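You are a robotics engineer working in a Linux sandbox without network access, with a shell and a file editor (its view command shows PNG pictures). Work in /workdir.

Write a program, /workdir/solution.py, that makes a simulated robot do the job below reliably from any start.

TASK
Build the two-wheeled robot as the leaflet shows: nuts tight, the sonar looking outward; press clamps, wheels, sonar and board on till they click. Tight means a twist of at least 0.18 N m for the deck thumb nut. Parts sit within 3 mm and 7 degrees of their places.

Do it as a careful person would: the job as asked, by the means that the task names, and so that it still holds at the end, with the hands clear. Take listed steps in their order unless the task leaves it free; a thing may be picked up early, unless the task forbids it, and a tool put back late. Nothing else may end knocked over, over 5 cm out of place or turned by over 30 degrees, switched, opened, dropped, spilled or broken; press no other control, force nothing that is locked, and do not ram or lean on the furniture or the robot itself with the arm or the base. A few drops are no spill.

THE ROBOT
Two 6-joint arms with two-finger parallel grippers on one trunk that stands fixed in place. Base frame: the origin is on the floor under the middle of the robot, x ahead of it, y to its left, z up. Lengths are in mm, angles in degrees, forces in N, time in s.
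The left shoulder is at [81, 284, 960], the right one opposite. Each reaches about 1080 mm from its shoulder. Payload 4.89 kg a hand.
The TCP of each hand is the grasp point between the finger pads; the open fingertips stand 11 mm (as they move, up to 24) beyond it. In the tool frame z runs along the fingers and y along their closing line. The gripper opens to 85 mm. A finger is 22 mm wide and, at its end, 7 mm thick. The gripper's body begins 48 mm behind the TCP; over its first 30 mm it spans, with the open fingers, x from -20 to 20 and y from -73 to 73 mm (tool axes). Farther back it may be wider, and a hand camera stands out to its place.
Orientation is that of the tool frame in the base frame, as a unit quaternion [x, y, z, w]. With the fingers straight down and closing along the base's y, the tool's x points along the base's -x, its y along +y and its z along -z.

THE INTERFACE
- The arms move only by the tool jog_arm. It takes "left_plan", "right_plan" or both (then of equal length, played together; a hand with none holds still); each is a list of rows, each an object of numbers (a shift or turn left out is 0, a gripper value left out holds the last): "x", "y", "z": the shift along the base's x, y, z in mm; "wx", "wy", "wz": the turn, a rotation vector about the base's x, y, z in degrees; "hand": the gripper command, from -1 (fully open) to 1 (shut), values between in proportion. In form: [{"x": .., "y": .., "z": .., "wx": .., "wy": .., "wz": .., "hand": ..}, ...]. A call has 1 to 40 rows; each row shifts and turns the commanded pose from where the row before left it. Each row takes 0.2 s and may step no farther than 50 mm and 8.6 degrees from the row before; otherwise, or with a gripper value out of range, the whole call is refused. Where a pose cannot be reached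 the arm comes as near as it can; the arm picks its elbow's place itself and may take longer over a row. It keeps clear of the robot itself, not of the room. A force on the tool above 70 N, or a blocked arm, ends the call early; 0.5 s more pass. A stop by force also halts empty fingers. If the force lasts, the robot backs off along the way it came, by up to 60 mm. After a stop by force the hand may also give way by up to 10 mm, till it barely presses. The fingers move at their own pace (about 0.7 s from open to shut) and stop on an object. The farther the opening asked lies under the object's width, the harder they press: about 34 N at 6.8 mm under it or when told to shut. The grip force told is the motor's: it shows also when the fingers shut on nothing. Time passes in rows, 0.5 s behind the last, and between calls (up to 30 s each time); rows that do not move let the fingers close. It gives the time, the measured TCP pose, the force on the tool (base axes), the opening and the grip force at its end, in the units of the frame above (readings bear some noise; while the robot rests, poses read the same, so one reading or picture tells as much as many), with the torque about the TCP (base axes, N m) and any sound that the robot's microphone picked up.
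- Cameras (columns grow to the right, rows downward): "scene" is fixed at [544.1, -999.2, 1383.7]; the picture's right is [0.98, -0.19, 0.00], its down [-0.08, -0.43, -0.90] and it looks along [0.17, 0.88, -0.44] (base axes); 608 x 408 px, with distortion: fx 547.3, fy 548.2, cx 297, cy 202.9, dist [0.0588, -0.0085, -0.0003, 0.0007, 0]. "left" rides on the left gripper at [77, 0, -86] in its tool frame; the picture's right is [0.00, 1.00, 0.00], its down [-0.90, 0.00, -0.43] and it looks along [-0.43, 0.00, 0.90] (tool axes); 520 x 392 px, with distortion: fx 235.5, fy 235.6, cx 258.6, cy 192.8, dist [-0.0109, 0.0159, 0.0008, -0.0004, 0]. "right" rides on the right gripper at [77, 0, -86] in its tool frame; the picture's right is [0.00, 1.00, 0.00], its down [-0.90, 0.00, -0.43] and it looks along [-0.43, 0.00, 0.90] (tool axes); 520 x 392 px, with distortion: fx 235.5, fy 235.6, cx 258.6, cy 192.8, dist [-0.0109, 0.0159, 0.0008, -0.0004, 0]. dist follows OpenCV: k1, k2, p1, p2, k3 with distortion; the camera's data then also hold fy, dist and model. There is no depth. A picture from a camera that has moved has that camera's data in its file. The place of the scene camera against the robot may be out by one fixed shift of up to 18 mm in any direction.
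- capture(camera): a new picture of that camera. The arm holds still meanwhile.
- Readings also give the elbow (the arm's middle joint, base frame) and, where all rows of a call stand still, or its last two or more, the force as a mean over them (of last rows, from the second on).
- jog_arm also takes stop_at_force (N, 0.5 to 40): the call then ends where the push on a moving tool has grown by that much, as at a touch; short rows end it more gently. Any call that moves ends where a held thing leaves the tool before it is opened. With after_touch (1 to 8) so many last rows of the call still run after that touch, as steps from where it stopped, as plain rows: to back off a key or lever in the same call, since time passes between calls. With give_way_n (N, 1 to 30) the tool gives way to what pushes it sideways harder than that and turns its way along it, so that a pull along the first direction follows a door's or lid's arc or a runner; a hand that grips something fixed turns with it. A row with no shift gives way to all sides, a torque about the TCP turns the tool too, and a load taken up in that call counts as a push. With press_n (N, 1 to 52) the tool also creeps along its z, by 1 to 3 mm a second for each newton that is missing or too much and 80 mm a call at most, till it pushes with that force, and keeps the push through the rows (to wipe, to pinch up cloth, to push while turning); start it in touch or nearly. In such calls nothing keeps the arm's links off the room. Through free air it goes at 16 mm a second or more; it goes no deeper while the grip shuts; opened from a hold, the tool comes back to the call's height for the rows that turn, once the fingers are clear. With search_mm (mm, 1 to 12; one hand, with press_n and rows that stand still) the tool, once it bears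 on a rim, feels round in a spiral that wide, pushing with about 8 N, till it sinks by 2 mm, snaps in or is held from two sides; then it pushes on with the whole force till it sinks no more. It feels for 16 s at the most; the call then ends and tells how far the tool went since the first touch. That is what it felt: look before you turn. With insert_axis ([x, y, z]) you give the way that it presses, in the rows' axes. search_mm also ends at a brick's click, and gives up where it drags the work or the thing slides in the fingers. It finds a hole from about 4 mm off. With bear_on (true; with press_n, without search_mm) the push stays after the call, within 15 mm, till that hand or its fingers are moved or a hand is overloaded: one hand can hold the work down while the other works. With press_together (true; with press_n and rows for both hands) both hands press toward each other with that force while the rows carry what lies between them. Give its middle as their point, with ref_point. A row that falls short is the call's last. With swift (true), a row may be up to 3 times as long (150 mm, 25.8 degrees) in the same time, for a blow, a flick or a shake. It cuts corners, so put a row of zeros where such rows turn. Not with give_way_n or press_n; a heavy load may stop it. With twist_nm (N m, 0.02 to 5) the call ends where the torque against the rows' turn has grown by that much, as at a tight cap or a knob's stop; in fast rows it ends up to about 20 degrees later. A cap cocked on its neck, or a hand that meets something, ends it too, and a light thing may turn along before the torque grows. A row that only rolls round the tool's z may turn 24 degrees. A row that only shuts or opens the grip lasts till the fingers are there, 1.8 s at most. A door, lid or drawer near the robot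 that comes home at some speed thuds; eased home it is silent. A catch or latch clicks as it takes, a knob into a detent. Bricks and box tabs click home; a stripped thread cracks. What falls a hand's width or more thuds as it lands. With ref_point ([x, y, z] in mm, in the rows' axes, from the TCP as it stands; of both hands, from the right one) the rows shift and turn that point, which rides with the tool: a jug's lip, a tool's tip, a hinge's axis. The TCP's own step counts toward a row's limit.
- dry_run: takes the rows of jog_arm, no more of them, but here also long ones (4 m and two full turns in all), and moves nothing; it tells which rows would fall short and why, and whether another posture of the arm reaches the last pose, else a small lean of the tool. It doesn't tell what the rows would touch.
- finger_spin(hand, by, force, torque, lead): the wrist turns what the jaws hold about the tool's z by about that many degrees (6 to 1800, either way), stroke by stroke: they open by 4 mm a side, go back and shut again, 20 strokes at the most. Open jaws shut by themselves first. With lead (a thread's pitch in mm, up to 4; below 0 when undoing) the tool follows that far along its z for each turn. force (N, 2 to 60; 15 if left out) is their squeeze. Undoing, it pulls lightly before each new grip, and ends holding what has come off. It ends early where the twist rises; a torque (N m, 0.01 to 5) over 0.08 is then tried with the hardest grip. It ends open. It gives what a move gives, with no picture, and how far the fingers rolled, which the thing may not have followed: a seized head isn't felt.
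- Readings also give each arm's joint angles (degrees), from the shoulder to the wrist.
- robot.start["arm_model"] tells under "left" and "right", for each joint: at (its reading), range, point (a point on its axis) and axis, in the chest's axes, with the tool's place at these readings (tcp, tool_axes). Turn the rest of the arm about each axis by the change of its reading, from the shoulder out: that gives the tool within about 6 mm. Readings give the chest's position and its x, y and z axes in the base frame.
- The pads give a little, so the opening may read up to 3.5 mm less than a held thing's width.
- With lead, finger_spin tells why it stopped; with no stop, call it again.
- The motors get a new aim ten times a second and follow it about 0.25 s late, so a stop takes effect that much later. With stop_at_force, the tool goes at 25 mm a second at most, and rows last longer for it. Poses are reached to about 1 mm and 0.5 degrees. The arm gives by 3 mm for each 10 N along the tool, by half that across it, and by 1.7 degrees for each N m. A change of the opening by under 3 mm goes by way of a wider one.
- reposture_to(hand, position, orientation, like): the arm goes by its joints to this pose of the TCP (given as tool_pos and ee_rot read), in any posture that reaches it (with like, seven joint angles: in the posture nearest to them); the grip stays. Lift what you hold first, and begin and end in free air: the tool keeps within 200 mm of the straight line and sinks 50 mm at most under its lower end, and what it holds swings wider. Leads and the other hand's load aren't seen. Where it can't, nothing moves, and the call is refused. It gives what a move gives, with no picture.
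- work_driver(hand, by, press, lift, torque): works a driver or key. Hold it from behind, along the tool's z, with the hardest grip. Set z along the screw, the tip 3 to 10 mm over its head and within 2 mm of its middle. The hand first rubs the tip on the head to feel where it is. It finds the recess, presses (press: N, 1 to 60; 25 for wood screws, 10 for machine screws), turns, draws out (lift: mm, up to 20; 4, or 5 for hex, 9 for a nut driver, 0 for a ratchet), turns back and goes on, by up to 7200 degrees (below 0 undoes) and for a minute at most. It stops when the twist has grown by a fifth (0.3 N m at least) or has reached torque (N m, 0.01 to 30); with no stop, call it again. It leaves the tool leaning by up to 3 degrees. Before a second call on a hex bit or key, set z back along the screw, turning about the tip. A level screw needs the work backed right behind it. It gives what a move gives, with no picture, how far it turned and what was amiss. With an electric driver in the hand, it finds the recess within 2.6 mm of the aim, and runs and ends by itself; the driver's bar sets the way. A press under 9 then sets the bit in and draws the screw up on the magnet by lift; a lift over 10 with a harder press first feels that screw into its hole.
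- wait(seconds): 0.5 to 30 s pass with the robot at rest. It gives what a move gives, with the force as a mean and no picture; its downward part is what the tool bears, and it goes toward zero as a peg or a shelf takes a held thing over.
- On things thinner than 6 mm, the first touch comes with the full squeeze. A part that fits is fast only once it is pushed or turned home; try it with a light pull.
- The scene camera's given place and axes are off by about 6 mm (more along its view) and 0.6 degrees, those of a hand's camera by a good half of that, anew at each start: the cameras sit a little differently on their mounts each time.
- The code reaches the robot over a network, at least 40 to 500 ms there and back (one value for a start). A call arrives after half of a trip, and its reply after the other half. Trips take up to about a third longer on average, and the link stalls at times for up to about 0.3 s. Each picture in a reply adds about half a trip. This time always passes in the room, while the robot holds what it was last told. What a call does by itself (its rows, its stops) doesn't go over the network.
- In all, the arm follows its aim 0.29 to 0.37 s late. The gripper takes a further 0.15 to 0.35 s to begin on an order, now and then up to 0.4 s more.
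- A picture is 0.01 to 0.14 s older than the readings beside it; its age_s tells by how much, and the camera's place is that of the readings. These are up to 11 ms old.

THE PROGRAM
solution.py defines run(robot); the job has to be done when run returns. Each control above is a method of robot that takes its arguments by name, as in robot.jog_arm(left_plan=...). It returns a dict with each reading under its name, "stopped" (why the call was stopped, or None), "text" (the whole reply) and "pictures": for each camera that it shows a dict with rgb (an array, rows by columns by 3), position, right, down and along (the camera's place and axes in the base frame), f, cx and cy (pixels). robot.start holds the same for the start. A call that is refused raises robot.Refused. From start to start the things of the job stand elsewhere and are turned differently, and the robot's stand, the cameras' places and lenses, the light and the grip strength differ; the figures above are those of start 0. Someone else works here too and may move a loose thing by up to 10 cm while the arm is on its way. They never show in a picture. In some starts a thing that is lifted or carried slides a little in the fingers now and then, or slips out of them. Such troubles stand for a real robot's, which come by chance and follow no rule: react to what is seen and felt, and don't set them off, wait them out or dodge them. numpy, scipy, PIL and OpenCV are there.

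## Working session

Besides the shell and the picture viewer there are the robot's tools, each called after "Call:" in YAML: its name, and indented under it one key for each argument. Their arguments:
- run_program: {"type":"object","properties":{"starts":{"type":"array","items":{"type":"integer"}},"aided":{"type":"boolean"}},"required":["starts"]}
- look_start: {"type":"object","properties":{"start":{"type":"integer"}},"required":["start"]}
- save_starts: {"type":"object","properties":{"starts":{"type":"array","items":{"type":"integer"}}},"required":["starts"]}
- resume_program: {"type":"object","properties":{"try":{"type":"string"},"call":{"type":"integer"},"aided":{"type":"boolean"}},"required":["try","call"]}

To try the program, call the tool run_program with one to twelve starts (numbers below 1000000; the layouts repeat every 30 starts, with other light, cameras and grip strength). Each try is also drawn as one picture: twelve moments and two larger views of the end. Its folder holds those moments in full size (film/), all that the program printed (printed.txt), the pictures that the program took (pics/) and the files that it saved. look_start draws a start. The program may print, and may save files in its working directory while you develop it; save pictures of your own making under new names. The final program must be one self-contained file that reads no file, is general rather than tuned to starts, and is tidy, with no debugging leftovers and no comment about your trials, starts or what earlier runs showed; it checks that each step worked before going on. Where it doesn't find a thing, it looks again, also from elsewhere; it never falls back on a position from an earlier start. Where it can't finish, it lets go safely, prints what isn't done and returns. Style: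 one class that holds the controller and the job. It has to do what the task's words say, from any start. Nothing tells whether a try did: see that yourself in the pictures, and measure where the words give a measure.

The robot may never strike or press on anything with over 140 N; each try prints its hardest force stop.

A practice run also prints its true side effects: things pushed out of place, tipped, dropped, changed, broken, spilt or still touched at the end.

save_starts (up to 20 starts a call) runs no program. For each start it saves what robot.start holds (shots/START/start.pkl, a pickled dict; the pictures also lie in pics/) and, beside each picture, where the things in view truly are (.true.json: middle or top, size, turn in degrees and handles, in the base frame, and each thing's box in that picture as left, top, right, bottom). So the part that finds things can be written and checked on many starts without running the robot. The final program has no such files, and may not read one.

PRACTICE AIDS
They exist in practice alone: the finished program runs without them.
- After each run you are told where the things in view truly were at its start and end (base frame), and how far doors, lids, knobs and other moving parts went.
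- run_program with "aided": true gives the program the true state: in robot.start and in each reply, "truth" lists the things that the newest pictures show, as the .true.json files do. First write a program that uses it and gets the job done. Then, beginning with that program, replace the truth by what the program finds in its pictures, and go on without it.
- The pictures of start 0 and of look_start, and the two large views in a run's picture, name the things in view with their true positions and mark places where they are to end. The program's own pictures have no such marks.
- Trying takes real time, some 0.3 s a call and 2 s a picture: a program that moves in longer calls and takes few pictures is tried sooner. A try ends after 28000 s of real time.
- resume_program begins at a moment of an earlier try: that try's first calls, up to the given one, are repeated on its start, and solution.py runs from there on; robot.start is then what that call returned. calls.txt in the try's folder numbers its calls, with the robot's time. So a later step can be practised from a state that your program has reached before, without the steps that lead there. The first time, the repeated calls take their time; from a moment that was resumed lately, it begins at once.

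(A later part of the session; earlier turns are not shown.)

```bash
cd /workdir; cat src/b_vis.py
```

```text
# ---------------------------------------------------------------- pictures

def make_view(picture, hand, tool, width):
    """A picture with its lens data; the camera's pose is filled in by the caller."""
    rgb = np.asarray(picture['rgb'], np.float32) / 255
    left, _, right = np.linalg.svd(np.c_[picture['right'], picture['down'], picture['along']])
    lens = np.array([[picture['f'], 0, picture['cx']], [0, picture.get('fy', picture['f']), picture['cy']], [0, 0, 1]])
    return Record(hand=hand, rgb=rgb, lab=cv2.GaussianBlur(cv2.cvtColor(rgb, cv2.COLOR_RGB2Lab), (0, 0), 0.6), lens=lens,
                  distortion=np.array(picture.get('dist', np.zeros(5)), float), told=pose(picture['position'], left @ right),
                  told_tool=tool, fingers=hand_model(round(width), False), camera=None, tool=None, masks=None)


def project(view, points):
    q = (points - view.camera[:3, 3]) @ view.camera[:3, :3]
    x, y = np.clip(q[:, :2] / np.maximum(q[:, 2:], 1), -2, 2).T
    k1, k2, p1, p2, _ = view.distortion
    r = x * x + y * y
    gain = 1 + k1 * r + k2 * r * r
    bent = np.c_[x * gain + 2 * p1 * x * y + p2 * (r + 2 * x * x), y * gain + p1 * (r + 2 * y * y) + 2 * p2 * x * y]
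    return bent * view.lens.diagonal()[:2] + view.lens[:2, 2]


def back_project(view, pixels, height):
    """Where the rays through the pixels meet the level plane at a height."""
    flat = cv2.undistortPoints(np.asarray(pixels, float).reshape(-1, 1, 2), view.lens, view.distortion).reshape(-1, 2)
    rays, eye = np.c_[flat, np.ones(len(flat))] @ view.camera[:3, :3].T, view.camera[:3, 3]
    return eye + rays * (height - eye[2]) / np.minimum(rays[:, 2:], -0.05)


def in_sight(view, points, blockers=()):
    """Which points lie in the picture and are hidden neither by the fingers nor by a blocker."""
    pixels, eye = project(view, points), view.camera[:3, 3]
    seen = ((pixels > 3) & (pixels < np.array(view.lab.shape[1::-1]) - 4)).all(1)
    way = points - eye
    for blocker in [body(view.fingers, view.tool), *blockers]:
        to = middle_of(blocker) - eye
        along = np.clip(way @ to / (way * way).sum(1), 0, 1)
        near = seen & (np.linalg.norm(along[:, None] * way - to, axis=1) < blocker.shape.radius)
        if near.any():
            back = inverse(blocker.T)
            seen[near] = ~hides(blocker.shape, moved(back, points[near]), moved(back, eye))
    return seen


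def visible_edges(view, shape, T, blockers):
    """The model's edge points that show in the picture, and which of them lie on an outline."""
    sight = moved(inverse(T), view.camera[:3, 3]) - shape.points
    left, right = (sight * shape.left).sum(1) > 0, (sight * shape.right).sum(1) > 0
    which = np.flatnonzero((left != right) | (shape.sharp & left & right))
    which = which[in_sight(view, moved(T, shape.points[which]), [body(shape, T), *blockers])]
    return which, (left != right)[which]


def match_edges(view, shape, T, which, reach):
    """Seeks the picture's edge across each model edge, within about the reach (pixels).

    Gives the points, the pixels per mm of their motion across the edge, the offsets found and the edges' strengths.
    """
    points = moved(T, shape.points[which])
    pixels = project(view, points)
    slopes = np.stack([project(view, points + 0.1 * axis) - pixels for axis in (EX, EY, EZ)], 2) / 0.1
    along = unit(np.einsum('nij,nj->ni', slopes, shape.tangents[which] @ T[:3, :3].T))
    across = along[:, ::-1] * (1, -1)
    offsets = np.arange(-np.ceil(2.5 * reach + 1), np.ceil(2.5 * reach + 1) + 0.1, 0.5)
    line = pixels[:, None] + offsets[:, None] * across[:, None]
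    profile = sum(cv2.remap(view.lab, (line + k * along[:, None]).astype(np.float32), None, cv2.INTER_CUBIC,
                            borderMode=cv2.BORDER_REPLICATE) for k in (-1, 0, 1)) / 3
    change = np.linalg.norm(profile[:, 2:] - profile[:, :-2], axis=2)
    before, peak, after = change[:, :-2], change[:, 1:-1], change[:, 2:]
    merit = peak * (peak > before) * (peak >= after) * np.exp(-0.5 * (offsets[2:-2] / reach) ** 2)
    best = np.arange(len(which)), merit.argmax(1)
    bend = np.minimum(before[best] - 2 * peak[best] + after[best], -1e-6)
    found = offsets[2:-2][best[1]] + np.clip(0.25 * (before[best] - after[best]) / bend, -0.5, 0.5)
    return points, np.einsum('ni,nij->nj', across, slopes), found, peak[best] * (merit[best] > 0)


def motion_rows(points, slopes, frame):
    """Pixels of edge motion for each mm and degree that the points shift and turn in a frame."""
    return np.c_[slopes @ frame[:3, :3], np.radians(np.cross(points - frame[:3, 3], slopes)) @ frame[:3, :3]]


def robust_step(rows, offsets, strengths, reach, values, spread):
    """The change of the values that best explains the offsets; the values are expected within the spread of zero."""
    step, prior = np.zeros(len(values)), 1 / np.asarray(spread, float) ** 2
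    for _ in range(5):
        weights = np.minimum(strengths / 10, 1) ** 2 / (1 + ((offsets - rows @ step) / (0.4 * reach)) ** 2) / reach ** 2
        step = np.linalg.solve(rows.T @ (rows * weights[:, None]) + np.diag(prior), rows.T @ (weights * offsets) - prior * values)
    return step


def fit(shape, T, views, spread, blockers=(), reaches=(3, 2, 1.5, 1, 1), axes=np.eye(3)):
    """Moves a model onto the edges in the views. The spread tells how free it is along and about the axes."""
    frame, values, start = pose(moved(T, shape.middle), axes), np.zeros(6), T
    for i, reach in enumerate(reaches):
        if i % 3 == 0:
            shown = [(view, visible_edges(view, shape, T, blockers)[0]) for view in views]
        found = [match_edges(view, shape, T, which, reach) for view, which in shown if len(which)]
        if not found:
            break
        points, slopes, offsets, strengths = map(np.concatenate, zip(*found))
        rows = motion_rows(points, slopes, frame @ pose(values[:3]))
        values = values + robust_step(rows, offsets, strengths, reach, values, spread)
        T = frame @ twist(values) @ inverse(frame) @ start
    return T


def aim(view, errors):
    """Sets a view's camera and tool, given its hand's errors: six of the camera's mount, three of the arm's readings."""
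    to_table = pose(errors[6:] - TABLE_HEIGHT * EZ)
    view.camera, view.tool = to_table @ view.told @ twist(errors[:6]), to_table @ view.told_tool


def calibrate(views, errors, things):
    """Finds both hands' errors (2 x 9) from pictures of things that stand flat on the table, and corrects the things' poses."""
    spread = np.r_[np.tile([3, 3, 5, 0.4, 0.4, 0.4, 0.5, 0.5, 1], 2), np.full(3 * len(things), 9)]
    for reach in (4, 4, 3, 3, 2, 2, 1.5, 1, 1):
        found = []
        for view, (i, thing) in itertools.product(views, enumerate(things)):
            side = HANDS.index(view.hand)
            aim(view, errors[side])
            which = visible_edges(view, thing.shape, thing.T, [])[0]
            if len(which):
                points, slopes, offsets, strengths = match_edges(view, thing.shape, thing.T, which, reach)
                rows = np.zeros((len(which), len(spread)))
                rows[:, 9 * side:9 * side + 9] = -np.c_[motion_rows(points, slopes, view.camera), slopes]
                rows[:, 18 + 3 * i:21 + 3 * i] = motion_rows(points, slopes, thing.T)[:, [0, 1, 5]]
                found.append((rows, offsets, strengths))
        step = robust_step(*map(np.concatenate, zip(*found)), reach, np.r_[errors.ravel(), np.zeros(3 * len(things))], spread)
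        errors = errors + step[:18].reshape(2, 9)
        for thing, (x, y, yaw) in zip(things, step[18:].reshape(-1, 3)):
            thing.T = thing.T @ shift(x, y) @ turn(EZ, yaw)
    for view in views:
        aim(view, errors[HANDS.index(view.hand)])
    return errors


# ---------------------------------------------------------------- finding things

def colour_masks(view):
    """Which pixels have each of the models' colours, judged against the table's wood, and which are free of the fingers."""
    if view.masks is None:
        rgb = cv2.GaussianBlur(view.rgb, (0, 0), 0.7)
        log = np.log(rgb + 0.04)
        red, blue, value = log[..., 0] - log[..., 1], log[..., 2] - log[..., 1], rgb.max(2)
        warmth, chroma, hue = red - blue, np.hypot(red, blue), np.degrees(np.arctan2(blue, red)) % 360
        wood = (warmth > 0.15) & (abs(red - 0.15) < 0.15) & (blue > -0.5) & (value > 0.35)
        wood_warmth, light = (np.median(warmth[wood]), np.median(value[wood])) if wood.mean() > 0.05 else (0.35, 0.8)
        pale = (warmth < 0.6 * wood_warmth) & (chroma < 0.25) & (value > 0.4 * light)
        bright = rgb[..., 2] - cv2.medianBlur((rgb[..., 2] * 255).astype(np.uint8), 31) / 255 > 0.05
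        yellow = (blue < -0.2 - 0.6 * wood_warmth) & (abs(hue - 283) < 22)
        covered = np.zeros(value.shape, np.uint8)
        for corners, _ in view.fingers.solids:
            cv2.fillConvexPoly(covered, cv2.convexHull(project(view, moved(view.tool, corners)).astype(np.int32)), 1)
        masks = {'red': (red > 0.5) & (abs(blue) < 0.5 * red), 'teal': (chroma > 0.25) & (abs(hue - 182) < 18),
                 'green': (chroma > 0.25) & (abs(hue - 222) < 22), 'blue': (chroma > 0.3) & (abs(hue - 130) < 30),
                 'yellow': yellow, 'brass': yellow | (bright & (value > 0.93)), 'black': value < 0.5 * light,
                 'grey': pale, 'paper': pale | ~wood, 'white': bright & (chroma < 0.25),
                 'free': cv2.dilate(covered, np.ones((9, 9), np.uint8)) == 0}
        view.masks = {name: mask.astype(np.float32) for name, mask in masks.items()}
    return view.masks


def colour_map(views, colour, height, area):
    """For each cell of a level plane, the share of the views that see the colour there."""
    x, y = np.meshgrid(np.arange(*area[0], CELL), np.arange(*area[1], CELL), indexing='ij')
    cells = np.stack([x, y, np.full(x.shape, height)], 2)
    votes, voters = 0, 1e-3
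    for view in views:
        pixels = project(view, cells.reshape(-1, 3)).reshape(*x.shape, 2).astype(np.float32)
        masks = colour_masks(view)
        voters = voters + cv2.remap(masks['free'], pixels, None, cv2.INTER_LINEAR)
        votes = votes + cv2.remap(masks['free'] * masks[colour], pixels, None, cv2.INTER_LINEAR)
    return cells, (votes / voters).astype(np.float32)


def best_matches(cells, shares, outline, yaws, count):
    """The poses in a colour map where the outline is best filled, with little of the colour around it."""
    half = int(np.linalg.norm(outline, axis=1).max() / CELL) + 7
    replies = []
    for yaw in yaws:
        inside = np.zeros((2 * half + 1,) * 2, np.uint8)
        corners = (outline @ turn(EZ, yaw)[:2, :2].T)[:, ::-1] / CELL + half
        cv2.fillConvexPoly(inside, cv2.convexHull((corners * 16).astype(np.int32)), 1, shift=4)
        around = cv2.dilate(inside, np.ones((11, 11), np.uint8)) - inside
        replies.append(cv2.filter2D(shares, -1, inside / inside.sum() - 0.6 * around / around.sum(), borderType=cv2.BORDER_REPLICATE))
    best, which, found = np.max(replies, 0), np.argmax(replies, 0), []
    while len(found) < count and best.max() > 0.15:
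        i, j = np.unravel_index(best.argmax(), best.shape)
        found.append(shift(*cells[i, j, :2]) @ turn(EZ, yaws[which[i, j]]))
        cv2.circle(best, (int(j), int(i)), half - 3, 0, -1)
    return found


def agreement(shape, T, views, blockers=()):
    """From 0 to 1: how well the model's edges and colours show in the views."""
    merit, weight = 0.0, 10.0
    spots, normals = moved(T, shape.spots), shape.normals @ T[:3, :3].T
    lit = (shape.colours != 'white') | (normals[:, 2] > 0.5)
    for view in views:
        which, outline = visible_edges(view, shape, T, blockers)
        if len(which) < 5:
            continue
        _, _, offsets, strengths = match_edges(view, shape, T, which, 1)
        edges = np.average(np.minimum(strengths / 7, 1) * np.exp(-(offsets / 1.2) ** 2), weights=0.5 + outline)
        shown = np.flatnonzero(lit & (((view.camera[:3, 3] - spots) * normals).sum(1) > 0))
        shown = shown[::1 + len(shown) // 150]
        shown = shown[in_sight(view, spots[shown], [body(shape, T), *blockers])]
        masks, pixels = colour_masks(view), project(view, spots[shown]).round().astype(int)
        hits = [masks[name][row, column] for name, (column, row) in zip(shape.colours[shown], pixels)]
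        merit += len(which) * edges * min(1, 0.4 + np.mean(hits) if hits else 0.7)
        weight += len(which)
    return merit / weight


def best_views(views, point, blockers, count):
    """The views that show a point best: near to it, and free of the fingers all round it."""
    around = point + np.array([[0, 0, 0], [15, 0, 0], [-15, 0, 0], [0, 15, 0], [0, -15, 0]])
    merits = [in_sight(view, around, blockers).mean() ** 2 / np.linalg.norm(view.camera[:3, 3] - point) for view in views]
    return [views[i] for i in np.argsort(merits)[::-1][:count] if merits[i] > 0]


def top_spots(shape, colour, T):
    return moved(T, shape.spots[(shape.colours == colour) & (shape.normals @ T[2, :3] > 0.5)])


def free_map(views, colour, height, area, others):
    """A colour map without the places that other things explain."""
    cells, shares = colour_map(views, colour, height, area)
    for other in others:
        near = np.linalg.norm(cells - middle_of(other), axis=2) < other.shape.radius + 8
        if near.any() and (colour in other.shape.colours or other.shape.radius > 200):
            shares[near] *= outside_by(other.shape, moved(inverse(other.T), cells[near])) > 5
    return cells, shares


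def overlaps(shape, T, others):
    """Whether a model sinks well into one of the others."""
    return any(np.mean(outside_by(other.shape, moved(inverse(other.T) @ T, shape.probes)) < -1.5) > 0.1 for other in others)


def candidates(kind, rest, views, area, others, count):
    """Poses of a kind of thing that lies about as in its rest, each with how well it agrees with the views."""
    shape, found = kind.shape, []
    top = top_spots(shape, kind.colour, rest)
    period = 360 // sum((rest @ like @ inverse(rest))[2, 2] > 0.99 for like in kind.likes)
    cells, shares = free_map(views, kind.colour, np.median(top[:, 2]), area, others)
    for place in best_matches(cells, shares, top[:, :2] - top[:, :2].mean(0), range(0, min(period, 180), 15), count):
        near = best_views(views, moved(place, top.mean(0) * EZ), others, 4)
        starts = [place @ turn(EZ, yaw) @ shift(*-top[:, :2].mean(0)) @ rest for yaw in range(0, period, 180 if shape.radius > 50 else 30)]
        rough = [fit(shape, T, near[:3], (5, 5, 3, 3, 3, 12), others, (4, 3, 2)) for T in starts]
        for T in sorted(rough, key=lambda T: -agreement(shape, T, near, others))[:2]:
            T = fit(shape, T, near, (3, 3, 3, 5, 5, 8), others, (3, 2, 2, 1.5, 1, 1))
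            if not overlaps(shape, T, others):
                found.append(Record(T=T, merit=agreement(shape, T, near, others)))
    return found


def flat_fit(shape, T, views, others=(), reaches=(5, 4, 3, 2, 2, 1.5, 1, 1)):
    """Fits a thing that stands flat on the table."""
    T = fit(shape, shift(*T[:2, 3]) @ turn(EZ, heading(T)), views, (9, 9, 1e-3, 1e-3, 1e-3, 6), others, reaches)
    return Record(shape=shape, T=T, merit=agreement(shape, T, views, others))


def find_trays(views, area):
    """The left and the right tray: the best pair that lies side by side."""
    places = best_matches(*colour_map(views, 'grey', TRAY_FLOOR, area), rectangle(125, 110, 1), range(-15, 16, 5), 5)
    left, right = ([flat_fit(MODELS[f'{hand} tray'], T, views) for T in places] for hand in HANDS)
    pairs = [(a, b) for a in left for b in right if a.T[1, 3] - b.T[1, 3] > 300 and abs(a.T[0, 3] - b.T[0, 3]) < 130]
    return max(pairs, key=lambda pair: pair[0].merit + pair[1].merit, default=None)


def find_leaflet(views, middle):
    """The leaflet, which stands behind the middle of the trays."""
    cells, shares = colour_map(views, 'paper', 2, ((middle[0] + 126, middle[0] + 340), both(420, middle[1])))
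    shares[0] = 0
    places = best_matches(cells, shares, box((0, 60), both(215), [0])[:, :2], range(-12, 13, 3), 3)
    fits = [flat_fit(MODELS['leaflet'], T @ shift(x, y), views) for T in places for x in (-10, 4) for y in (-10, 10)]
    return max(fits, key=lambda found: found.merit, default=None)
```

```bash
cd /workdir; cat src/c_plan.py
```

```text
# ---------------------------------------------------------------- reach and clearance

def arm_layout(hand, place, along):
    """For places of the TCP and directions of the fingers: the axis of the wrist's middle joint,
    the end of the forearm, and how far that is from the shoulder."""
    shoulder = np.array([60, 420 * SIDES[hand], 220])
    wrist = place - 242 * along - shoulder
    radius = np.maximum(np.hypot(wrist[..., 0], wrist[..., 1]), 135)
    bearing = np.arctan2(wrist[..., 1], wrist[..., 0]) + SIDES[hand] * np.arcsin(134 / radius)
    normal = np.stack([-np.sin(bearing), np.cos(bearing), 0 * bearing], -1)
    axis = unit(np.cross(along, normal))
    forearm = wrist - 100 * axis + 134 * SIDES[hand] * normal
    return axis, shoulder + forearm, np.linalg.norm(forearm, axis=-1)


def roll_of(hand, T):
    """The angle of the wrist's last joint."""
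    axis = arm_layout(hand, T[..., :3, 3], T[..., :3, 2])[0]
    return np.degrees(np.arctan2((axis * T[..., :3, 1]).sum(-1) * -1, (axis * T[..., :3, 0]).sum(-1) * -1))


def tool_at(hand, place, along, roll):
    x = moved(turn(along, -roll), -arm_layout(hand, place, along)[0])
    return pose(place, np.c_[x, np.cross(along, x), along])


def effort(hand, T):
    """How awkward tool poses are for an arm; infinite where it does not reach them."""
    stretch, roll = arm_layout(hand, T[..., :3, 3], T[..., :3, 2])[2], abs(roll_of(hand, T))
    lean = np.degrees(np.arccos(np.clip(-T[..., 2, 2], -1, 1)))
    reached = (stretch > 240) & (stretch < 803) & (roll < 160) & (lean < 53) & (T[..., 1, 3] * SIDES[hand] > -280)
    return np.where(reached, lean / 20 + np.maximum(stretch - 770, 0) / 40 + stretch / 1000 + (roll / 200) ** 2, np.inf)


def lowest(shape, T):
    return (shape.corners @ T[2, :3]).min() + T[2, 3]


def gap(shape, T, things, enough):
    """The least distance from a model to the table and the things, or what is enough if it is more."""
    least, back = min(enough, lowest(shape, T)), inverse(T)
    if things:
        distances = outside_by(shape, moved(back, np.array([middle_of(thing) for thing in things])))
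        for thing, far in zip(things, distances):
            if least > 0 and far < thing.shape.radius + least:
                least = min(least, outside_by(shape, moved(back @ thing.T, thing.shape.probes)).min(),
                            outside_by(thing.shape, moved(inverse(thing.T) @ T, shape.probes)).min())
    return least


def arm_gap(hand, T, things):
    """The least distance from the wrist's joints to the table and the things."""
    axis, forearm, _ = arm_layout(hand, T[:3, 3], T[:3, 2])
    joints = np.array([forearm, T[:3, 3] - 242 * T[:3, 2] - 100 * axis])
    return min([joints[:, 2].min()] + [outside_by(thing.shape, moved(inverse(thing.T), joints)).min() for thing in things]) - 65


def best_stance(hand, tools, efforts, width, things, spares, bound=np.inf):
    """The cheapest of the tool poses at which the fingers can close on a width, and open by one of the spares."""
    best = None
    for i in np.argsort(efforts):
        T = tools[i]
        if efforts[i] >= bound:
            break
        if gap(hand_model(round(width + 3.5), True), T, things, 2) < 1.1 or arm_gap(hand, T, things) < 10:
            continue
        for rank, spare in enumerate(spares):
            fingers = hand_model(round(width + spare), True)
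            cost = efforts[i] + 0.5 * rank + 0.6 * (4 - gap(fingers, shift(z=3) @ T, things, 4))
            if cost < bound and gap(fingers, T, things, 2) >= 1.1:
                best, bound = Record(T=T, like=i, opening=width + spare, cost=cost), cost
    return best


def plan_move(thing, target, others, hands=HANDS):
    """The best hand and grip to take a thing from where it is to a target pose, or None."""
    kind, options, best, bound = thing.kind, [], None, np.inf
    for hand in hands:
        picks, puts = thing.T @ kind.tools, target @ kind.tools
        for grip, *stances in zip(kind.grips, picks, effort(hand, picks), puts, effort(hand, puts)):
            options.append((grip.cost + stances[1].min() + stances[3].min(), hand, grip, *stances))
    for least, hand, grip, picks, pick_efforts, puts, put_efforts in sorted(options, key=lambda option: option[0]):
        if least >= bound:
            break
        pick = best_stance(hand, picks, pick_efforts, grip.width, [thing, *others], (16, 11, 7), bound - least + pick_efforts.min())
        put = pick and best_stance(hand, puts, put_efforts, grip.width, [body(kind.shape, target), *others], (10, 6), bound - grip.cost - pick.cost)
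        if put:
            bound = grip.cost + pick.cost + put.cost
            best = Record(hand=hand, grip=grip, pick=pick, put=put, cost=bound)
    return best


def free_spots(thing, middle, others):
    """Places on the table or in a tray with room all round for a thing, the handiest first."""
    room = model([(prism(circle(thing.shape.radius + 16), TRAY_FLOOR + 1.5, 60), None)], step=6)
    places = [middle + (x, y, 0) for x in range(-160, 101, 20) for y in range(-420, 421, 20)]
    places.sort(key=lambda place: np.linalg.norm(place - middle_of(thing)) + 1.2 * np.linalg.norm(place - (660, middle[1], 0)))
    taken = []
    for place in places:
        if (place[0] - thing.shape.radius > middle[0] - 190 and all(np.linalg.norm(place - other) > 35 for other in taken)
                and gap(room, pose(place), others, 1) > 0):
            taken.append(place)
            in_tray = any(outside_by(other.shape, moved(inverse(other.T), place[None] + EZ))[0] < 0 for other in others)
            yield pose(place + EZ * TRAY_FLOOR * in_tray)


def plan_stopover(thing, target, spots, others):
    """A pose at a free spot, and the move there, from which a thing can go on to its target, if it has one."""
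    kind, found = thing.kind, []
    for spot, rest, yaw in ((spot, rest, yaw) for spot in spots for rest in kind.rests[:1] + kind.rests[1:] * (not found) for yaw in turns(EZ, 8)):
        T = spot @ yaw @ shift(*-moved(rest, kind.shape.middle)[:2]) @ rest
        plan = plan_move(thing, T, others)
        onward = plan and (plan_move(Record(kind=kind, shape=kind.shape, T=T), target, others) if target is not None else plan)
        if onward:
            found.append((plan.cost + onward.cost, T, plan))
        if len(found) == 6:
            break
    return min(found, key=lambda option: option[0])[1:] if found else (None, None)
```

```bash
cd /workdir; sed -n 1,290p src/d_job.py
```

```text
# ---------------------------------------------------------------- the job

def step_of(name, seat, rim, caught, clicks=False, way=-EZ):
    """A part's seat on the chassis and the way in. It may first touch a rim that far before the seat,
    and it has entered once it is less than caught from it."""
    return Record(kind=KINDS[name], seat=seat, rim=rim, caught=caught, clicks=clicks, way=way, part=None, done=False)


def leaflet_steps():
    return [step_of('battery', shift(-35, 0, 22), 4, 2),
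            *[step_of('motor', side @ shift(0, 32, 26), 8, 2.5) for side in HALF],
            *[step_of('clamp', side @ shift(0, 26, 26.3), 24, 4, True) for side in HALF],
            *[step_of('wheel', side @ shift(0, 58, 26.2), 10.5, 4, True, moved(side, -EY)) for side in HALF],
            step_of('sonar', shift(68.2, 0, 36), 9.5, 5.5, True),
            *[step_of('pillar', shift(x, 0, 28), 48, 3) for x in STUDS],
            step_of('deck', shift(-14, 0, 44), 16, 3),
            *[step_of('nut', shift(x, 0, 62), 5, 1.5) for x in STUDS],
            step_of('board', shift(-14, 0, 48.5), 7.5, 4.5, True)]


RETRY_OFFSETS = [(0, 0), (0, 0), (0, 0.9), (0, -0.9), (0.9, 0), (-0.9, 0), (1, 1), (-1, -1), (1, -1), (-1, 1), (0, 2), (0, -2), (2, 0), (-2, 0)]
TRAVEL_HEIGHT = 64
BELIEVABLE = 0.45


class Setback(Exception):
    """Something did not go as planned; the step may be tried again."""


def other_hand(hand):
    return HANDS[1 - HANDS.index(hand)]


def nearer_hand(point):
    return 'left' if point[1] > 0 else 'right'


class Builder:
    """Controls both arms and does the job."""

    def __init__(self, robot):
        self.robot, self.readings = robot, dict(robot.start)
        self.errors = np.zeros((2, 9))
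        self.aims = {hand: self.tool(hand) for hand in HANDS}
        self.steps = leaflet_steps()
        self.fixtures, self.parts = [], []
        self.middle = self.chassis = self.load = self.holder = None
        self.clicked = False

    # ------------------------------------------------------------ what is known

    def told_tool(self, hand):
        return pose(self.readings[f'{hand}_tool_pos'], Rotation.from_quat(self.readings[f'{hand}_ee_rot']).as_matrix())

    def tool(self, hand):
        return pose(self.errors[HANDS.index(hand), 6:] - TABLE_HEIGHT * EZ) @ self.told_tool(hand)

    def width(self, hand):
        return self.readings[f'{hand}_width']

    def hand_body(self, hand):
        return body(hand_model(round(self.width(hand)), True), self.tool(hand))

    def others(self, *left_out):
        return self.fixtures + [part for part in self.parts if all(part is not thing for thing in left_out)]

    def loose_parts(self):
        return [part for part in self.parts if part.seat is None and part is not self.chassis]

    def zone(self, T=None):
        return body(MODELS['work zone'], self.chassis.T if T is None else T)

    def set_chassis(self, T):
        self.chassis.T = T
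        for part in self.parts:
            if part.seat is not None:
                part.T = T @ part.seat

    # ------------------------------------------------------------ moving

    def call(self, control, **arguments):
        """Calls a control, takes in its readings and checks that what is carried is still held."""
        try:
            reply = getattr(self.robot, control)(**arguments)
        except self.robot.Refused as refusal:
            raise Setback(f'{control} was refused: {refusal}')
        self.readings.update(reply)
        self.clicked |= 'snap' in str(reply.get('heard'))
        if reply.get('stopped') or control == 'finger_spin':
            self.aims = {hand: self.tool(hand) if f'{hand}_plan' in arguments or arguments.get('hand') == hand else self.aims[hand] for hand in HANDS}
        if self.load:
            load = self.load
            load.part.T = self.tool(load.hand) @ load.hold
            if self.width(load.hand) < max(load.width - 6, load.width / 3):
                self.load = None
                self.aims[load.hand] = self.tool(load.hand)
                load.part.T = shift(*load.part.T[:2, 3]) @ load.part.kind.rests[0]
                raise Setback(f'the {load.part.kind.name} slipped out of the fingers')
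        return reply

    def jog(self, hand, path, stride=48.0, **options):
        """Moves a tool through poses; tells whether it was stopped on the way."""
        rows, last = [], self.aims[hand]
        for T in path:
            change = np.r_[T[:3, 3] - last[:3, 3], rotation_vector(T @ inverse(last))]
            count = int(max(np.linalg.norm(change[:3]) / stride, np.linalg.norm(change[3:]) / 8.3)) + 1
            rows += [dict(zip(('x', 'y', 'z', 'wx', 'wy', 'wz'), (change / count).tolist()))] * count
            last = T
        for i in range(0, len(rows), 38):
            if self.call('jog_arm', **{f'{hand}_plan': rows[i:i + 38] + [{}, {}]}, **options)['stopped']:
                return True
        error = inverse(last) @ self.tool(hand)
        share = 1 if np.linalg.norm(error[:3, 3]) > 8 else 0.3
        self.aims[hand] = last @ twist(share * np.r_[error[:3, 3], rotation_vector(error)])
        return False

    def move(self, hand, *path):
        """Moves through free air and checks that the tool arrives."""
        for poses in (path, path[-1:], path[-1:]):
            if self.jog(hand, poses):
                raise Setback(f'the {hand} arm was stopped: {self.readings["stopped"]}')
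            if distance(self.tool(hand), path[-1]) < 1.5:
                return
        if distance(self.tool(hand), path[-1]) > 4:
            raise Setback(f'the {hand} arm fell short')

    def feel(self, hand, goal, stride):
        """Moves slowly toward a pose, till a light touch; tells how far the tool stays short of it."""
        way = unit(goal[:3, 3] - self.aims[hand][:3, 3])
        self.jog(hand, [goal], stride, stop_at_force=3)
        return (goal[:3, 3] - self.tool(hand)[:3, 3]) @ way

    def set_opening(self, hand, width):
        if abs(self.width(hand) - width) > 1.5:
            self.call('jog_arm', **{f'{hand}_plan': [{'hand': float(np.clip(1 - width / 42.5, -1, 1))}]})

    def route(self, hand, goal, height):
        """Poses from the tool's aim to a goal, along which the hand and its load keep above a height."""
        start = self.aims[hand]
        ends = np.array([np.r_[T[:3, 3], T[:3, 2], roll_of(hand, T)] for T in (start, goal)])
        count = int(max(distance(start, goal) / 40, (angle_between(start[:3, 2], goal[:3, 2]) + abs(ends[1, 6] - ends[0, 6])) / 8)) + 2
        poses = [tool_at(hand, mix[:3], unit(mix[3:6]), mix[6]) for mix in np.linspace(*ends, count)]
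        return [shift(z=max(0, height - min(lowest(moving.shape, moving.T) for moving in self.moving(hand, T)))) @ T for T in poses]

    def moving(self, hand, T):
        """A hand and its load, if the tool were at a pose."""
        carried = [body(self.load.part.shape, T @ self.load.hold)] if self.load and self.load.hand == hand else []
        return [body(hand_model(round(self.width(hand)), True), T), *carried]

    def is_clear(self, hand, T, margin):
        things = self.others(self.load and self.load.hand == hand and self.load.part) + [self.hand_body(other_hand(hand))]
        return arm_gap(hand, T, things) > margin and all(gap(moving.shape, moving.T, things, margin) >= margin for moving in self.moving(hand, T))

    def travel(self, hand, goal):
        """Takes a tool up, over everything, and down to a goal. The other hand makes room if it is idle."""
        other = other_hand(hand)
        if not (self.holder and self.holder.hand == other or self.load and self.load.hand == other):
            self.park(other)
        self.fly(hand, goal)

    def fly(self, hand, goal):
        for margin, height in itertools.product((10, 3), range(TRAVEL_HEIGHT, 220, 22)):
            path = self.route(hand, goal, height)
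            if all(self.is_clear(hand, T, margin) for T in path):
                return self.move(hand, *path, goal)
        raise Setback(f'the {hand} hand has no free way')

    def park(self, hand):
        home = tool_at(hand, np.array([440, 400 * SIDES[hand], 200.0]), -EZ, 0)
        if distance(self.tool(hand), home) > 10:
            self.fly(hand, home)

    def rise(self, hand, height):
        self.move(hand, shift(z=height) @ self.aims[hand])

    # ------------------------------------------------------------ looking

    def look(self, hand):
        view = make_view(self.call('capture', camera=hand)['pictures'][hand], hand, self.told_tool(hand), self.width(hand))
        aim(view, self.errors[HANDS.index(hand)])
        return view

    def look_at(self, hand, point, roll, far, leans=(0, 15, 30, 45)):
        """A picture with the fingers pointing at a point from about that far; they lean outward if they must."""
        outward = unit(point * (1, 1, 0) - (60, 420 * SIDES[hand], 0))
        for further, lean, turned in itertools.product((0, 40, 90), np.radians(leans), (roll, roll / 3)):
            along = outward * np.sin(lean) - EZ * np.cos(lean)
            T = tool_at(hand, point - along * (far + further), along, turned)
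            things = self.others()
            if np.isfinite(effort(hand, T)) and gap(hand_model(85, True), T, things, 20) >= 20 and arm_gap(hand, T, things) > 20:
                self.travel(hand, T)
                self.set_opening(hand, 85)
                return [self.look(hand)]
        return []

    def scan(self, xs, ys, roll, far):
        """Pictures from above a grid of places."""
        points = [np.array([x, y, 0.0]) for i, y in enumerate(ys) for x in xs[::(-1) ** i]]
        return [view for point in points for view in self.look_at(nearer_hand(point), point, roll, far)]

    def scan_bench(self, roll):
        return self.scan(self.middle[0] + np.array([-120, 30, 180]), self.middle[1] + np.array([350, 115, -115, -350]), roll, 150)

    def bench_area(self):
        return (self.middle[0] - 220, self.middle[0] + 300), both(520, self.middle[1])

    def search(self, kind, views, area, others):
        """The pose of a kind of thing within an area that the views bear out best, or None."""
        found = []
        for rest in kind.rests:
            found += candidates(kind, shift(z=2) @ rest, views, area, others, 4)
            if any(candidate.merit > 0.66 for candidate in found):
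                break
        return max((candidate for candidate in found if candidate.merit > kind.believable), key=lambda candidate: candidate.merit, default=None)

    def add_parts(self, kinds, views):
        """Adds the parts of these kinds that are still missing; tells whether all are there now."""
        for kind in kinds:
            for _ in range(kind.count - sum(part.kind is kind for part in self.parts)):
                found = self.search(kind, views, self.bench_area(), self.others())
                if found:
                    self.parts.append(Record(kind=kind, shape=kind.shape, T=found.T, seat=None))
        return all(sum(part.kind is kind for part in self.parts) == kind.count for kind in kinds)

    def survey(self):
        """Finds the trays, the leaflet and all the parts, and calibrates the cameras on the chassis."""
        views, trays = [], None
        for roll in (0, 60, -60):
            views += self.scan([570, 770], [130, -130], roll, 200)
            trays = find_trays(views, ((400, 1100), (-640, 600)))
            if trays and min(tray.merit for tray in trays) > 0.25:
                break
        if not trays:
            raise Setback('the trays are not to be seen')
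        self.middle = (trays[0].T[:3, 3] + trays[1].T[:3, 3]) / 2
        self.fixtures = [*trays, body(MODELS['next place'], pose(trays[0].T[:3, 3]))]
        views += self.scan_bench(0)
        self.fixtures += filter(None, [find_leaflet(views, self.middle)])
        self.parts = []
        if not (self.add_parts([KINDS['chassis']], views) or self.add_parts([KINDS['chassis']], self.scan_bench(60))):
            raise Setback('the chassis is not to be seen')
        self.chassis = self.parts[0]
        self.calibrate_cameras()
        for view in views:
            aim(view, self.errors[HANDS.index(view.hand)])
        for tray in trays:
            tray.T = flat_fit(tray.shape, tray.T, views).T
        for roll in (60, -60):
            if self.add_parts(KINDS.values(), views):
                return
            views += self.scan_bench(roll)
        self.add_parts(KINDS.values(), views)

    def calibrate_cameras(self):
        for _ in range(3):
            point = middle_of(self.chassis)
            views = [view for hand in HANDS[::-1] for roll, leans in ((-85, (0, 15, 30)), (0, (35, 20)), (85, (0, 15, 30)))
                     for view in self.look_at(hand, point, roll, 90, leans)]
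            found = flat_fit(self.chassis.shape, self.chassis.T, views)
            errors = calibrate(views, self.errors, [found])
            if min(agreement(found.shape, found.T, [view]) for view in views) > BELIEVABLE:
                self.errors, self.chassis.T = errors, found.T
                self.aims = {hand: self.tool(hand) for hand in HANDS}
                return
            self.inspect(self.chassis, nearer_hand(point))
        raise Setback('the cameras do not agree on the chassis')

    def refine(self, part, views):
        """Fits a loose part to the views; tells whether the newest of them shows it there."""
        if part is self.chassis:
            return self.follow_chassis(views)
        others = self.others(part)
        T = fit(part.shape, part.T, views, (3, 3, 2, 3, 3, 6), others, (4, 3, 2, 1.5, 1, 1))
        if min(agreement(part.shape, T, views, others), agreement(part.shape, T, views[-1:], others) + 0.05) < BELIEVABLE:
            return False
        part.T = T
        return True

    def follow_chassis(self, views):
        """Fits the chassis, with what is on it, to the views; tells whether they show it there."""
        others = self.others(self.chassis) + [self.hand_body(hand) for hand in HANDS if all(view.hand != hand for view in views)]
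        found = flat_fit(self.chassis.shape, self.chassis.T, views, others)
        if min(found.merit, agreement(found.shape, found.T, views[-1:], others) + 0.05) < BELIEVABLE:
            return False
        self.set_chassis(found.T)
        return True

    def inspect(self, part, hand):
```

```bash
cd /workdir; sed -n 290,570p src/d_job.py
```

```text
    def inspect(self, part, hand):
        """Looks closely at a part from two sides. If it has gone, looks for it around there, then on the whole bench."""
        for attempt in range(4):
            point = middle_of(part)
            views = self.look_at(hand, point, -50, 85) + self.look_at(hand, point, 50, 85)
            if views and self.refine(part, views):
                return views
            others = [thing for thing in self.others(part) if part is not self.chassis or getattr(thing, 'seat', None) is None]
            area = both(150, point[0]), both(150, point[1])
            found = attempt == 0 and self.search(part.kind, views, area, others)
            found = found or self.search(part.kind, views + self.scan(both(50, point[0]), both(60, point[1]), 30 * attempt, 150), area, others)
            found = found or self.search(part.kind, self.scan_bench(30 * attempt), self.bench_area(), others)
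            if found:
                part.T = found.T
                self.set_chassis(self.chassis.T)
                hand = nearer_hand(middle_of(part))
        raise Setback(f'the {part.kind.name} is not to be seen')

    def refine_hold(self, view):
        """Fits the carried part to its hand's picture, in case it sits otherwise than it was gripped."""
        load, shape = self.load, self.load.part.shape
        T, axes = view.tool @ load.hold, view.tool[:3, :3]
        firm = fit(shape, T, [view], (0.5, 0.2, 0.05, 0.05, 0.1, 0.2), reaches=(2, 1.5, 1, 1), axes=axes)
        starts = [view.tool @ shift(x, 0, z) @ turn(EY, angle) @ load.hold for x, z, angle in itertools.product((-3, 3), (0, 5), (-8, 0, 8))]
        slid = max((fit(shape, start, [view], (3, 0.2, 3, 0.2, 8, 0.2), axes=axes) for start in starts), key=lambda T: agreement(shape, T, [view]))
        load.part.T = slid if agreement(shape, slid, [view]) > agreement(shape, firm, [view]) + 0.1 else firm
        load.hold = inverse(view.tool) @ load.part.T

    # ------------------------------------------------------------ picking and placing

    def close_on(self, hand, T, width):
        """Lowers the open fingers to a pose and shuts them; checks that they hold something that wide."""
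        self.move(hand, shift(z=18) @ T)
        if self.feel(hand, T, 3) > 2.5:
            self.rise(hand, 30)
            raise Setback('the fingers met something on their way down')
        opening = self.width(hand)
        self.set_opening(hand, -5)
        if not max(width - 4.5, width / 3) < self.width(hand) < width + 2.5:
            self.let_go(hand, opening)
            raise Setback('the fingers did not close on the part')

    def let_go(self, hand, opening):
        self.load = None if self.load and self.load.hand == hand else self.load
        self.set_opening(hand, opening)
        self.rise(hand, 35)

    def pick(self, part, plan, views):
        """Grips a part as planned; tells whether it was still there."""
        hand, grip = plan.hand, plan.grip
        self.travel(hand, shift(z=35) @ plan.pick.T)
        before = part.T
        if not self.refine(part, views + [self.look(hand)]) or distance(part.T, before) > 2.5:
            return False
        part.T = part.T @ part.kind.likes[plan.pick.like]
        self.set_opening(hand, plan.pick.opening)
        self.close_on(hand, part.T @ grip.T, grip.width)
        hold = inverse(grip.T)
        hold[[0, 2], 3] = (inverse(self.tool(hand)) @ part.T)[[0, 2], 3]
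        self.load = Record(hand=hand, part=part, hold=hold, width=grip.width, opening=plan.put.opening, like=part.kind.likes[plan.put.like])
        self.jog(hand, [shift(z=25) @ self.aims[hand]], 10)
        return True

    def tool_for(self, target):
        """Where the tool must be for its load to be at a target."""
        return target @ self.load.like @ inverse(self.load.hold)

    def put_down(self, target):
        load = self.load
        self.travel(load.hand, shift(z=20) @ self.tool_for(target))
        self.refine_hold(self.look(load.hand))
        self.move(load.hand, shift(z=7) @ self.tool_for(target))
        self.feel(load.hand, shift(z=-4) @ self.tool_for(target), 2)
        self.let_go(load.hand, load.opening)

    def fetch(self, part, target=None):
        """Picks a part up with a grip that suits its target, by way of a free spot if need be.
        With no target, it is only moved to a free spot."""
        for _ in range(7):
            plan = target is not None and plan_move(part, target, self.others(part))
            views = self.inspect(part, plan.hand if plan else nearer_hand(middle_of(part)))
            others, spot = self.others(part), None
            plan = target is not None and plan_move(part, target, others)
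            if not plan:
                spots = itertools.islice(free_spots(part, self.middle, others + [self.zone(), self.zone(self.work_place)]), 12)
                spot, plan = plan_stopover(part, target, list(spots), others)
            if not plan:
                raise Setback(f'the {part.kind.name} cannot be gripped')
            if self.pick(part, plan, views):
                if spot is not None:
                    self.put_down(spot)
                if spot is None or target is None:
                    return
        raise Setback(f'the {part.kind.name} could not be picked up')

    # ------------------------------------------------------------ building

    def in_the_way(self, T):
        return [part for part in self.loose_parts() if gap(part.shape, shift(z=3) @ part.T, [self.zone(T)], 1) <= 0]

    def choose_work_place(self):
        """A pose for the chassis between the trays, its front toward the robot, in good reach and with few parts in the way."""
        def cost(T):
            cramped = gap(MODELS['work zone'], shift(z=4) @ T, self.fixtures, 1) <= 0 or T[0, 3] - self.middle[0] > 15 or abs(heading(T)) < 160
            return (len(self.in_the_way(T)) + 0.8 * (T is not self.chassis.T) + 10 * cramped + max(0, T[0, 3] - 700) / 45
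                    + max(0, 600 - T[0, 3]) / 80 + abs(T[1, 3] - self.middle[1]) / 100)
        places = [pose(self.middle + (x, y, 0)) @ turn(EZ, 180) for x in range(-115, 11, 12) for y in (-12, 0, 12)]
        return min([self.chassis.T, *places], key=cost)

    def prepare(self):
        """Puts the chassis where both hands can work on it, with no loose part close by."""
        self.work_place = self.choose_work_place()
        for part in self.in_the_way(self.work_place):
            self.fetch(part)
        if distance(self.chassis.T, self.work_place) > 12 or abs(heading(inverse(self.chassis.T) @ self.work_place)) > 10:
            self.fetch(self.chassis, self.work_place)
            self.put_down(self.work_place)
            self.inspect(self.chassis, nearer_hand(self.middle))

    def steady(self, hand, busy):
        """Holds the chassis by a wheel or a clamp, clear of the poses that the other hand will take."""
        options = []
        for part in (step.part for step in self.steps if step.done and step.kind.name in ('wheel', 'clamp')):
            grips = [i for i, grip in enumerate(part.kind.grips) if grip.cost == 0]
            tools = (part.T @ part.kind.tools[grips]).reshape(-1, 4, 4)
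            efforts = effort(hand, tools)
            for i in np.flatnonzero(np.isfinite(efforts) & (tools[:, 1, 2] * SIDES[hand] < -0.3) & (abs(tools[:, 2, 1]) < 0.2)):
                efforts[i] += (20 - gap(hand_model(70, True), shift(z=20) @ tools[i], busy, 20)) / 2
                options.append((tools[i], efforts[i], part.kind.grips[0].width))
        for T, _, width in sorted(options, key=lambda option: option[1]):
            stance = best_stance(hand, [T], [0], width, self.others(), (14, 8))
            if stance:
                self.set_opening(hand, stance.opening)
                self.travel(hand, shift(z=25) @ T)
                before = self.chassis.T
                if not self.follow_chassis([self.look(hand)]):
                    raise Setback('the chassis has moved')
                self.close_on(hand, self.chassis.T @ inverse(before) @ T, width)
                self.holder = Record(hand=hand, opening=stance.opening)
                return
        raise Setback('the chassis cannot be held')

    def stop_steadying(self):
        if self.holder:
            holder, self.holder = self.holder, None
            self.let_go(holder.hand, holder.opening)

    def press(self, hand, way):
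        """Pushes harder step by step, till the part clicks."""
        for _ in range(14):
            if self.clicked or -way @ self.readings[f'{hand}_ft_force'] > 22:
                break
            self.jog(hand, [pose(way) @ self.aims[hand]])
        return self.clicked

    def insert(self, step):
        """Brings the carried part before its seat, lines it up by the camera and pushes it home."""
        hand = self.load.hand
        sideways = np.array([EX, np.cross(EX, step.way)])

        def before_seat(ahead, offset=(0, 0)):
            return self.tool_for(self.chassis.T @ pose(offset @ sideways - ahead * step.way) @ step.seat)

        self.travel(hand, shift(z=8) @ before_seat(step.rim + 5))
        if step.kind.name == 'wheel':
            self.steady(other_hand(hand), [body(hand_model(66, True), before_seat(0))])
        self.clicked = False
        for offset in RETRY_OFFSETS:
            view = self.look(hand)
            self.refine_hold(view)
            if not self.follow_chassis([view]):
                raise Setback('the chassis has moved')
            self.move(hand, before_seat(step.rim + 3, offset))
            short = self.feel(hand, before_seat(-2, offset), 1.5 + step.rim / 20) - 2
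            if self.clicked or short < step.caught and (not step.clicks or self.press(hand, self.chassis.T[:3, :3] @ step.way)):
                return
            self.jog(hand, [before_seat(step.rim + 3, offset)], 6)
        raise Setback(f'the {step.kind.name} does not go in')

    def check_seated(self, part, hand):
        """Checks by the camera that a part lies in its seat."""
        views = [self.look(hand)]
        for roll in (-60, 60, None):
            if self.follow_chassis(views):
                others = self.others(part)
                T = fit(part.shape, part.T, views, (1, 1, 1, 2, 2, 2), others)
                error = inverse(part.T) @ T
                if (agreement(part.shape, T, views, others) > BELIEVABLE and np.linalg.norm(error[:3, 3]) < 2.2
                        and np.linalg.norm(rotation_vector(error)) < 5):
                    return
            if roll is not None:
                views += self.look_at(hand, middle_of(part), roll, 95)
        part.seat = None
        raise Setback(f'the {part.kind.name} does not lie in its seat')

    def mount(self, step):
        target = self.chassis.T @ step.seat
        choice = [part for part in self.loose_parts() if part.kind is step.kind]
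        if not choice:
            raise Setback(f'no {step.kind.name} was found')
        twins = [other for other in self.steps if other.kind is step.kind and other.part is None and other is not step]
        part = min(choice, key=lambda part: distance(part.T, target) - sum(distance(part.T, self.chassis.T @ twin.seat) for twin in twins))
        self.fetch(part, target)
        hand = self.load.hand
        self.insert(step)
        self.let_go(hand, self.load.opening)
        self.stop_steadying()
        part.seat = step.seat
        self.set_chassis(self.chassis.T)
        if not step.clicks:
            self.check_seated(part, hand)
        step.part = part

    def tighten(self, nut):
        """Spins a nut down its stud till it is tight, while the other hand holds the chassis."""
        def over_nut(hand, roll=0):
            return tool_at(hand, nut.T[:3, 3] + EZ * (tip_length(25.6) - 1.5), -EZ, roll)

        hand = min(HANDS, key=lambda hand: effort(hand, over_nut(hand)))
        self.steady(other_hand(hand), [body(hand_model(40, True), shift(z=-6) @ over_nut(hand, roll)) for roll in range(0, 360, 30)])
        self.set_opening(hand, 60)
        self.travel(hand, shift(z=30) @ over_nut(hand))
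        if not self.follow_chassis([self.look(hand)]):
            raise Setback('the chassis has moved')
        self.set_opening(hand, 38)
        self.close_on(hand, over_nut(hand), 25.6)
        for _ in range(5):
            reply = self.call('finger_spin', hand=hand, by=720, lead=1, torque=0.25)
            if reply['stopped']:
                break
        self.let_go(hand, 40)
        self.stop_steadying()
        twist_told = re.search(r'([\d.]+) N m', reply['stopped'] or '')
        if not twist_told or float(twist_told.group(1)) < 0.2:
            raise Setback('the nut is not tight')
        nut.seat = shift(*nut.seat[:2, 3], 56)
        self.set_chassis(self.chassis.T)

    def do_step(self, step):
        if step.part is None:
            self.mount(step)
        if step.kind.name == 'nut':
            self.tighten(step.part)
        step.done = True

    def free_hands(self):
        """Lets go of the chassis, and lays down at a free spot what is carried."""
        self.stop_steadying()
        if self.load:
            load = self.load
            self.rise(load.hand, 30)

    def persist(self, action, *arguments):
        """Does something, and after a setback puts things in order and does it again."""
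        for attempt in range(6):
            try:
                self.free_hands()
                if attempt and self.chassis:
                    self.inspect(self.chassis, nearer_hand(middle_of(self.chassis)))
                return action(*arguments)
            except Setback as setback:
                print(f'Setback: {setback}.')
        raise Setback('too many setbacks')

    def build(self):
        try:
            self.persist(self.survey)
            self.persist(self.prepare)
            for step in self.steps:
                self.persist(self.do_step, step)
        except Setback:
            print('Not done:', ', '.join(step.kind.name for step in self.steps if not step.done))
        for hand in HANDS:
            self.park(hand)


def run(robot):
    Builder(robot).build()
```

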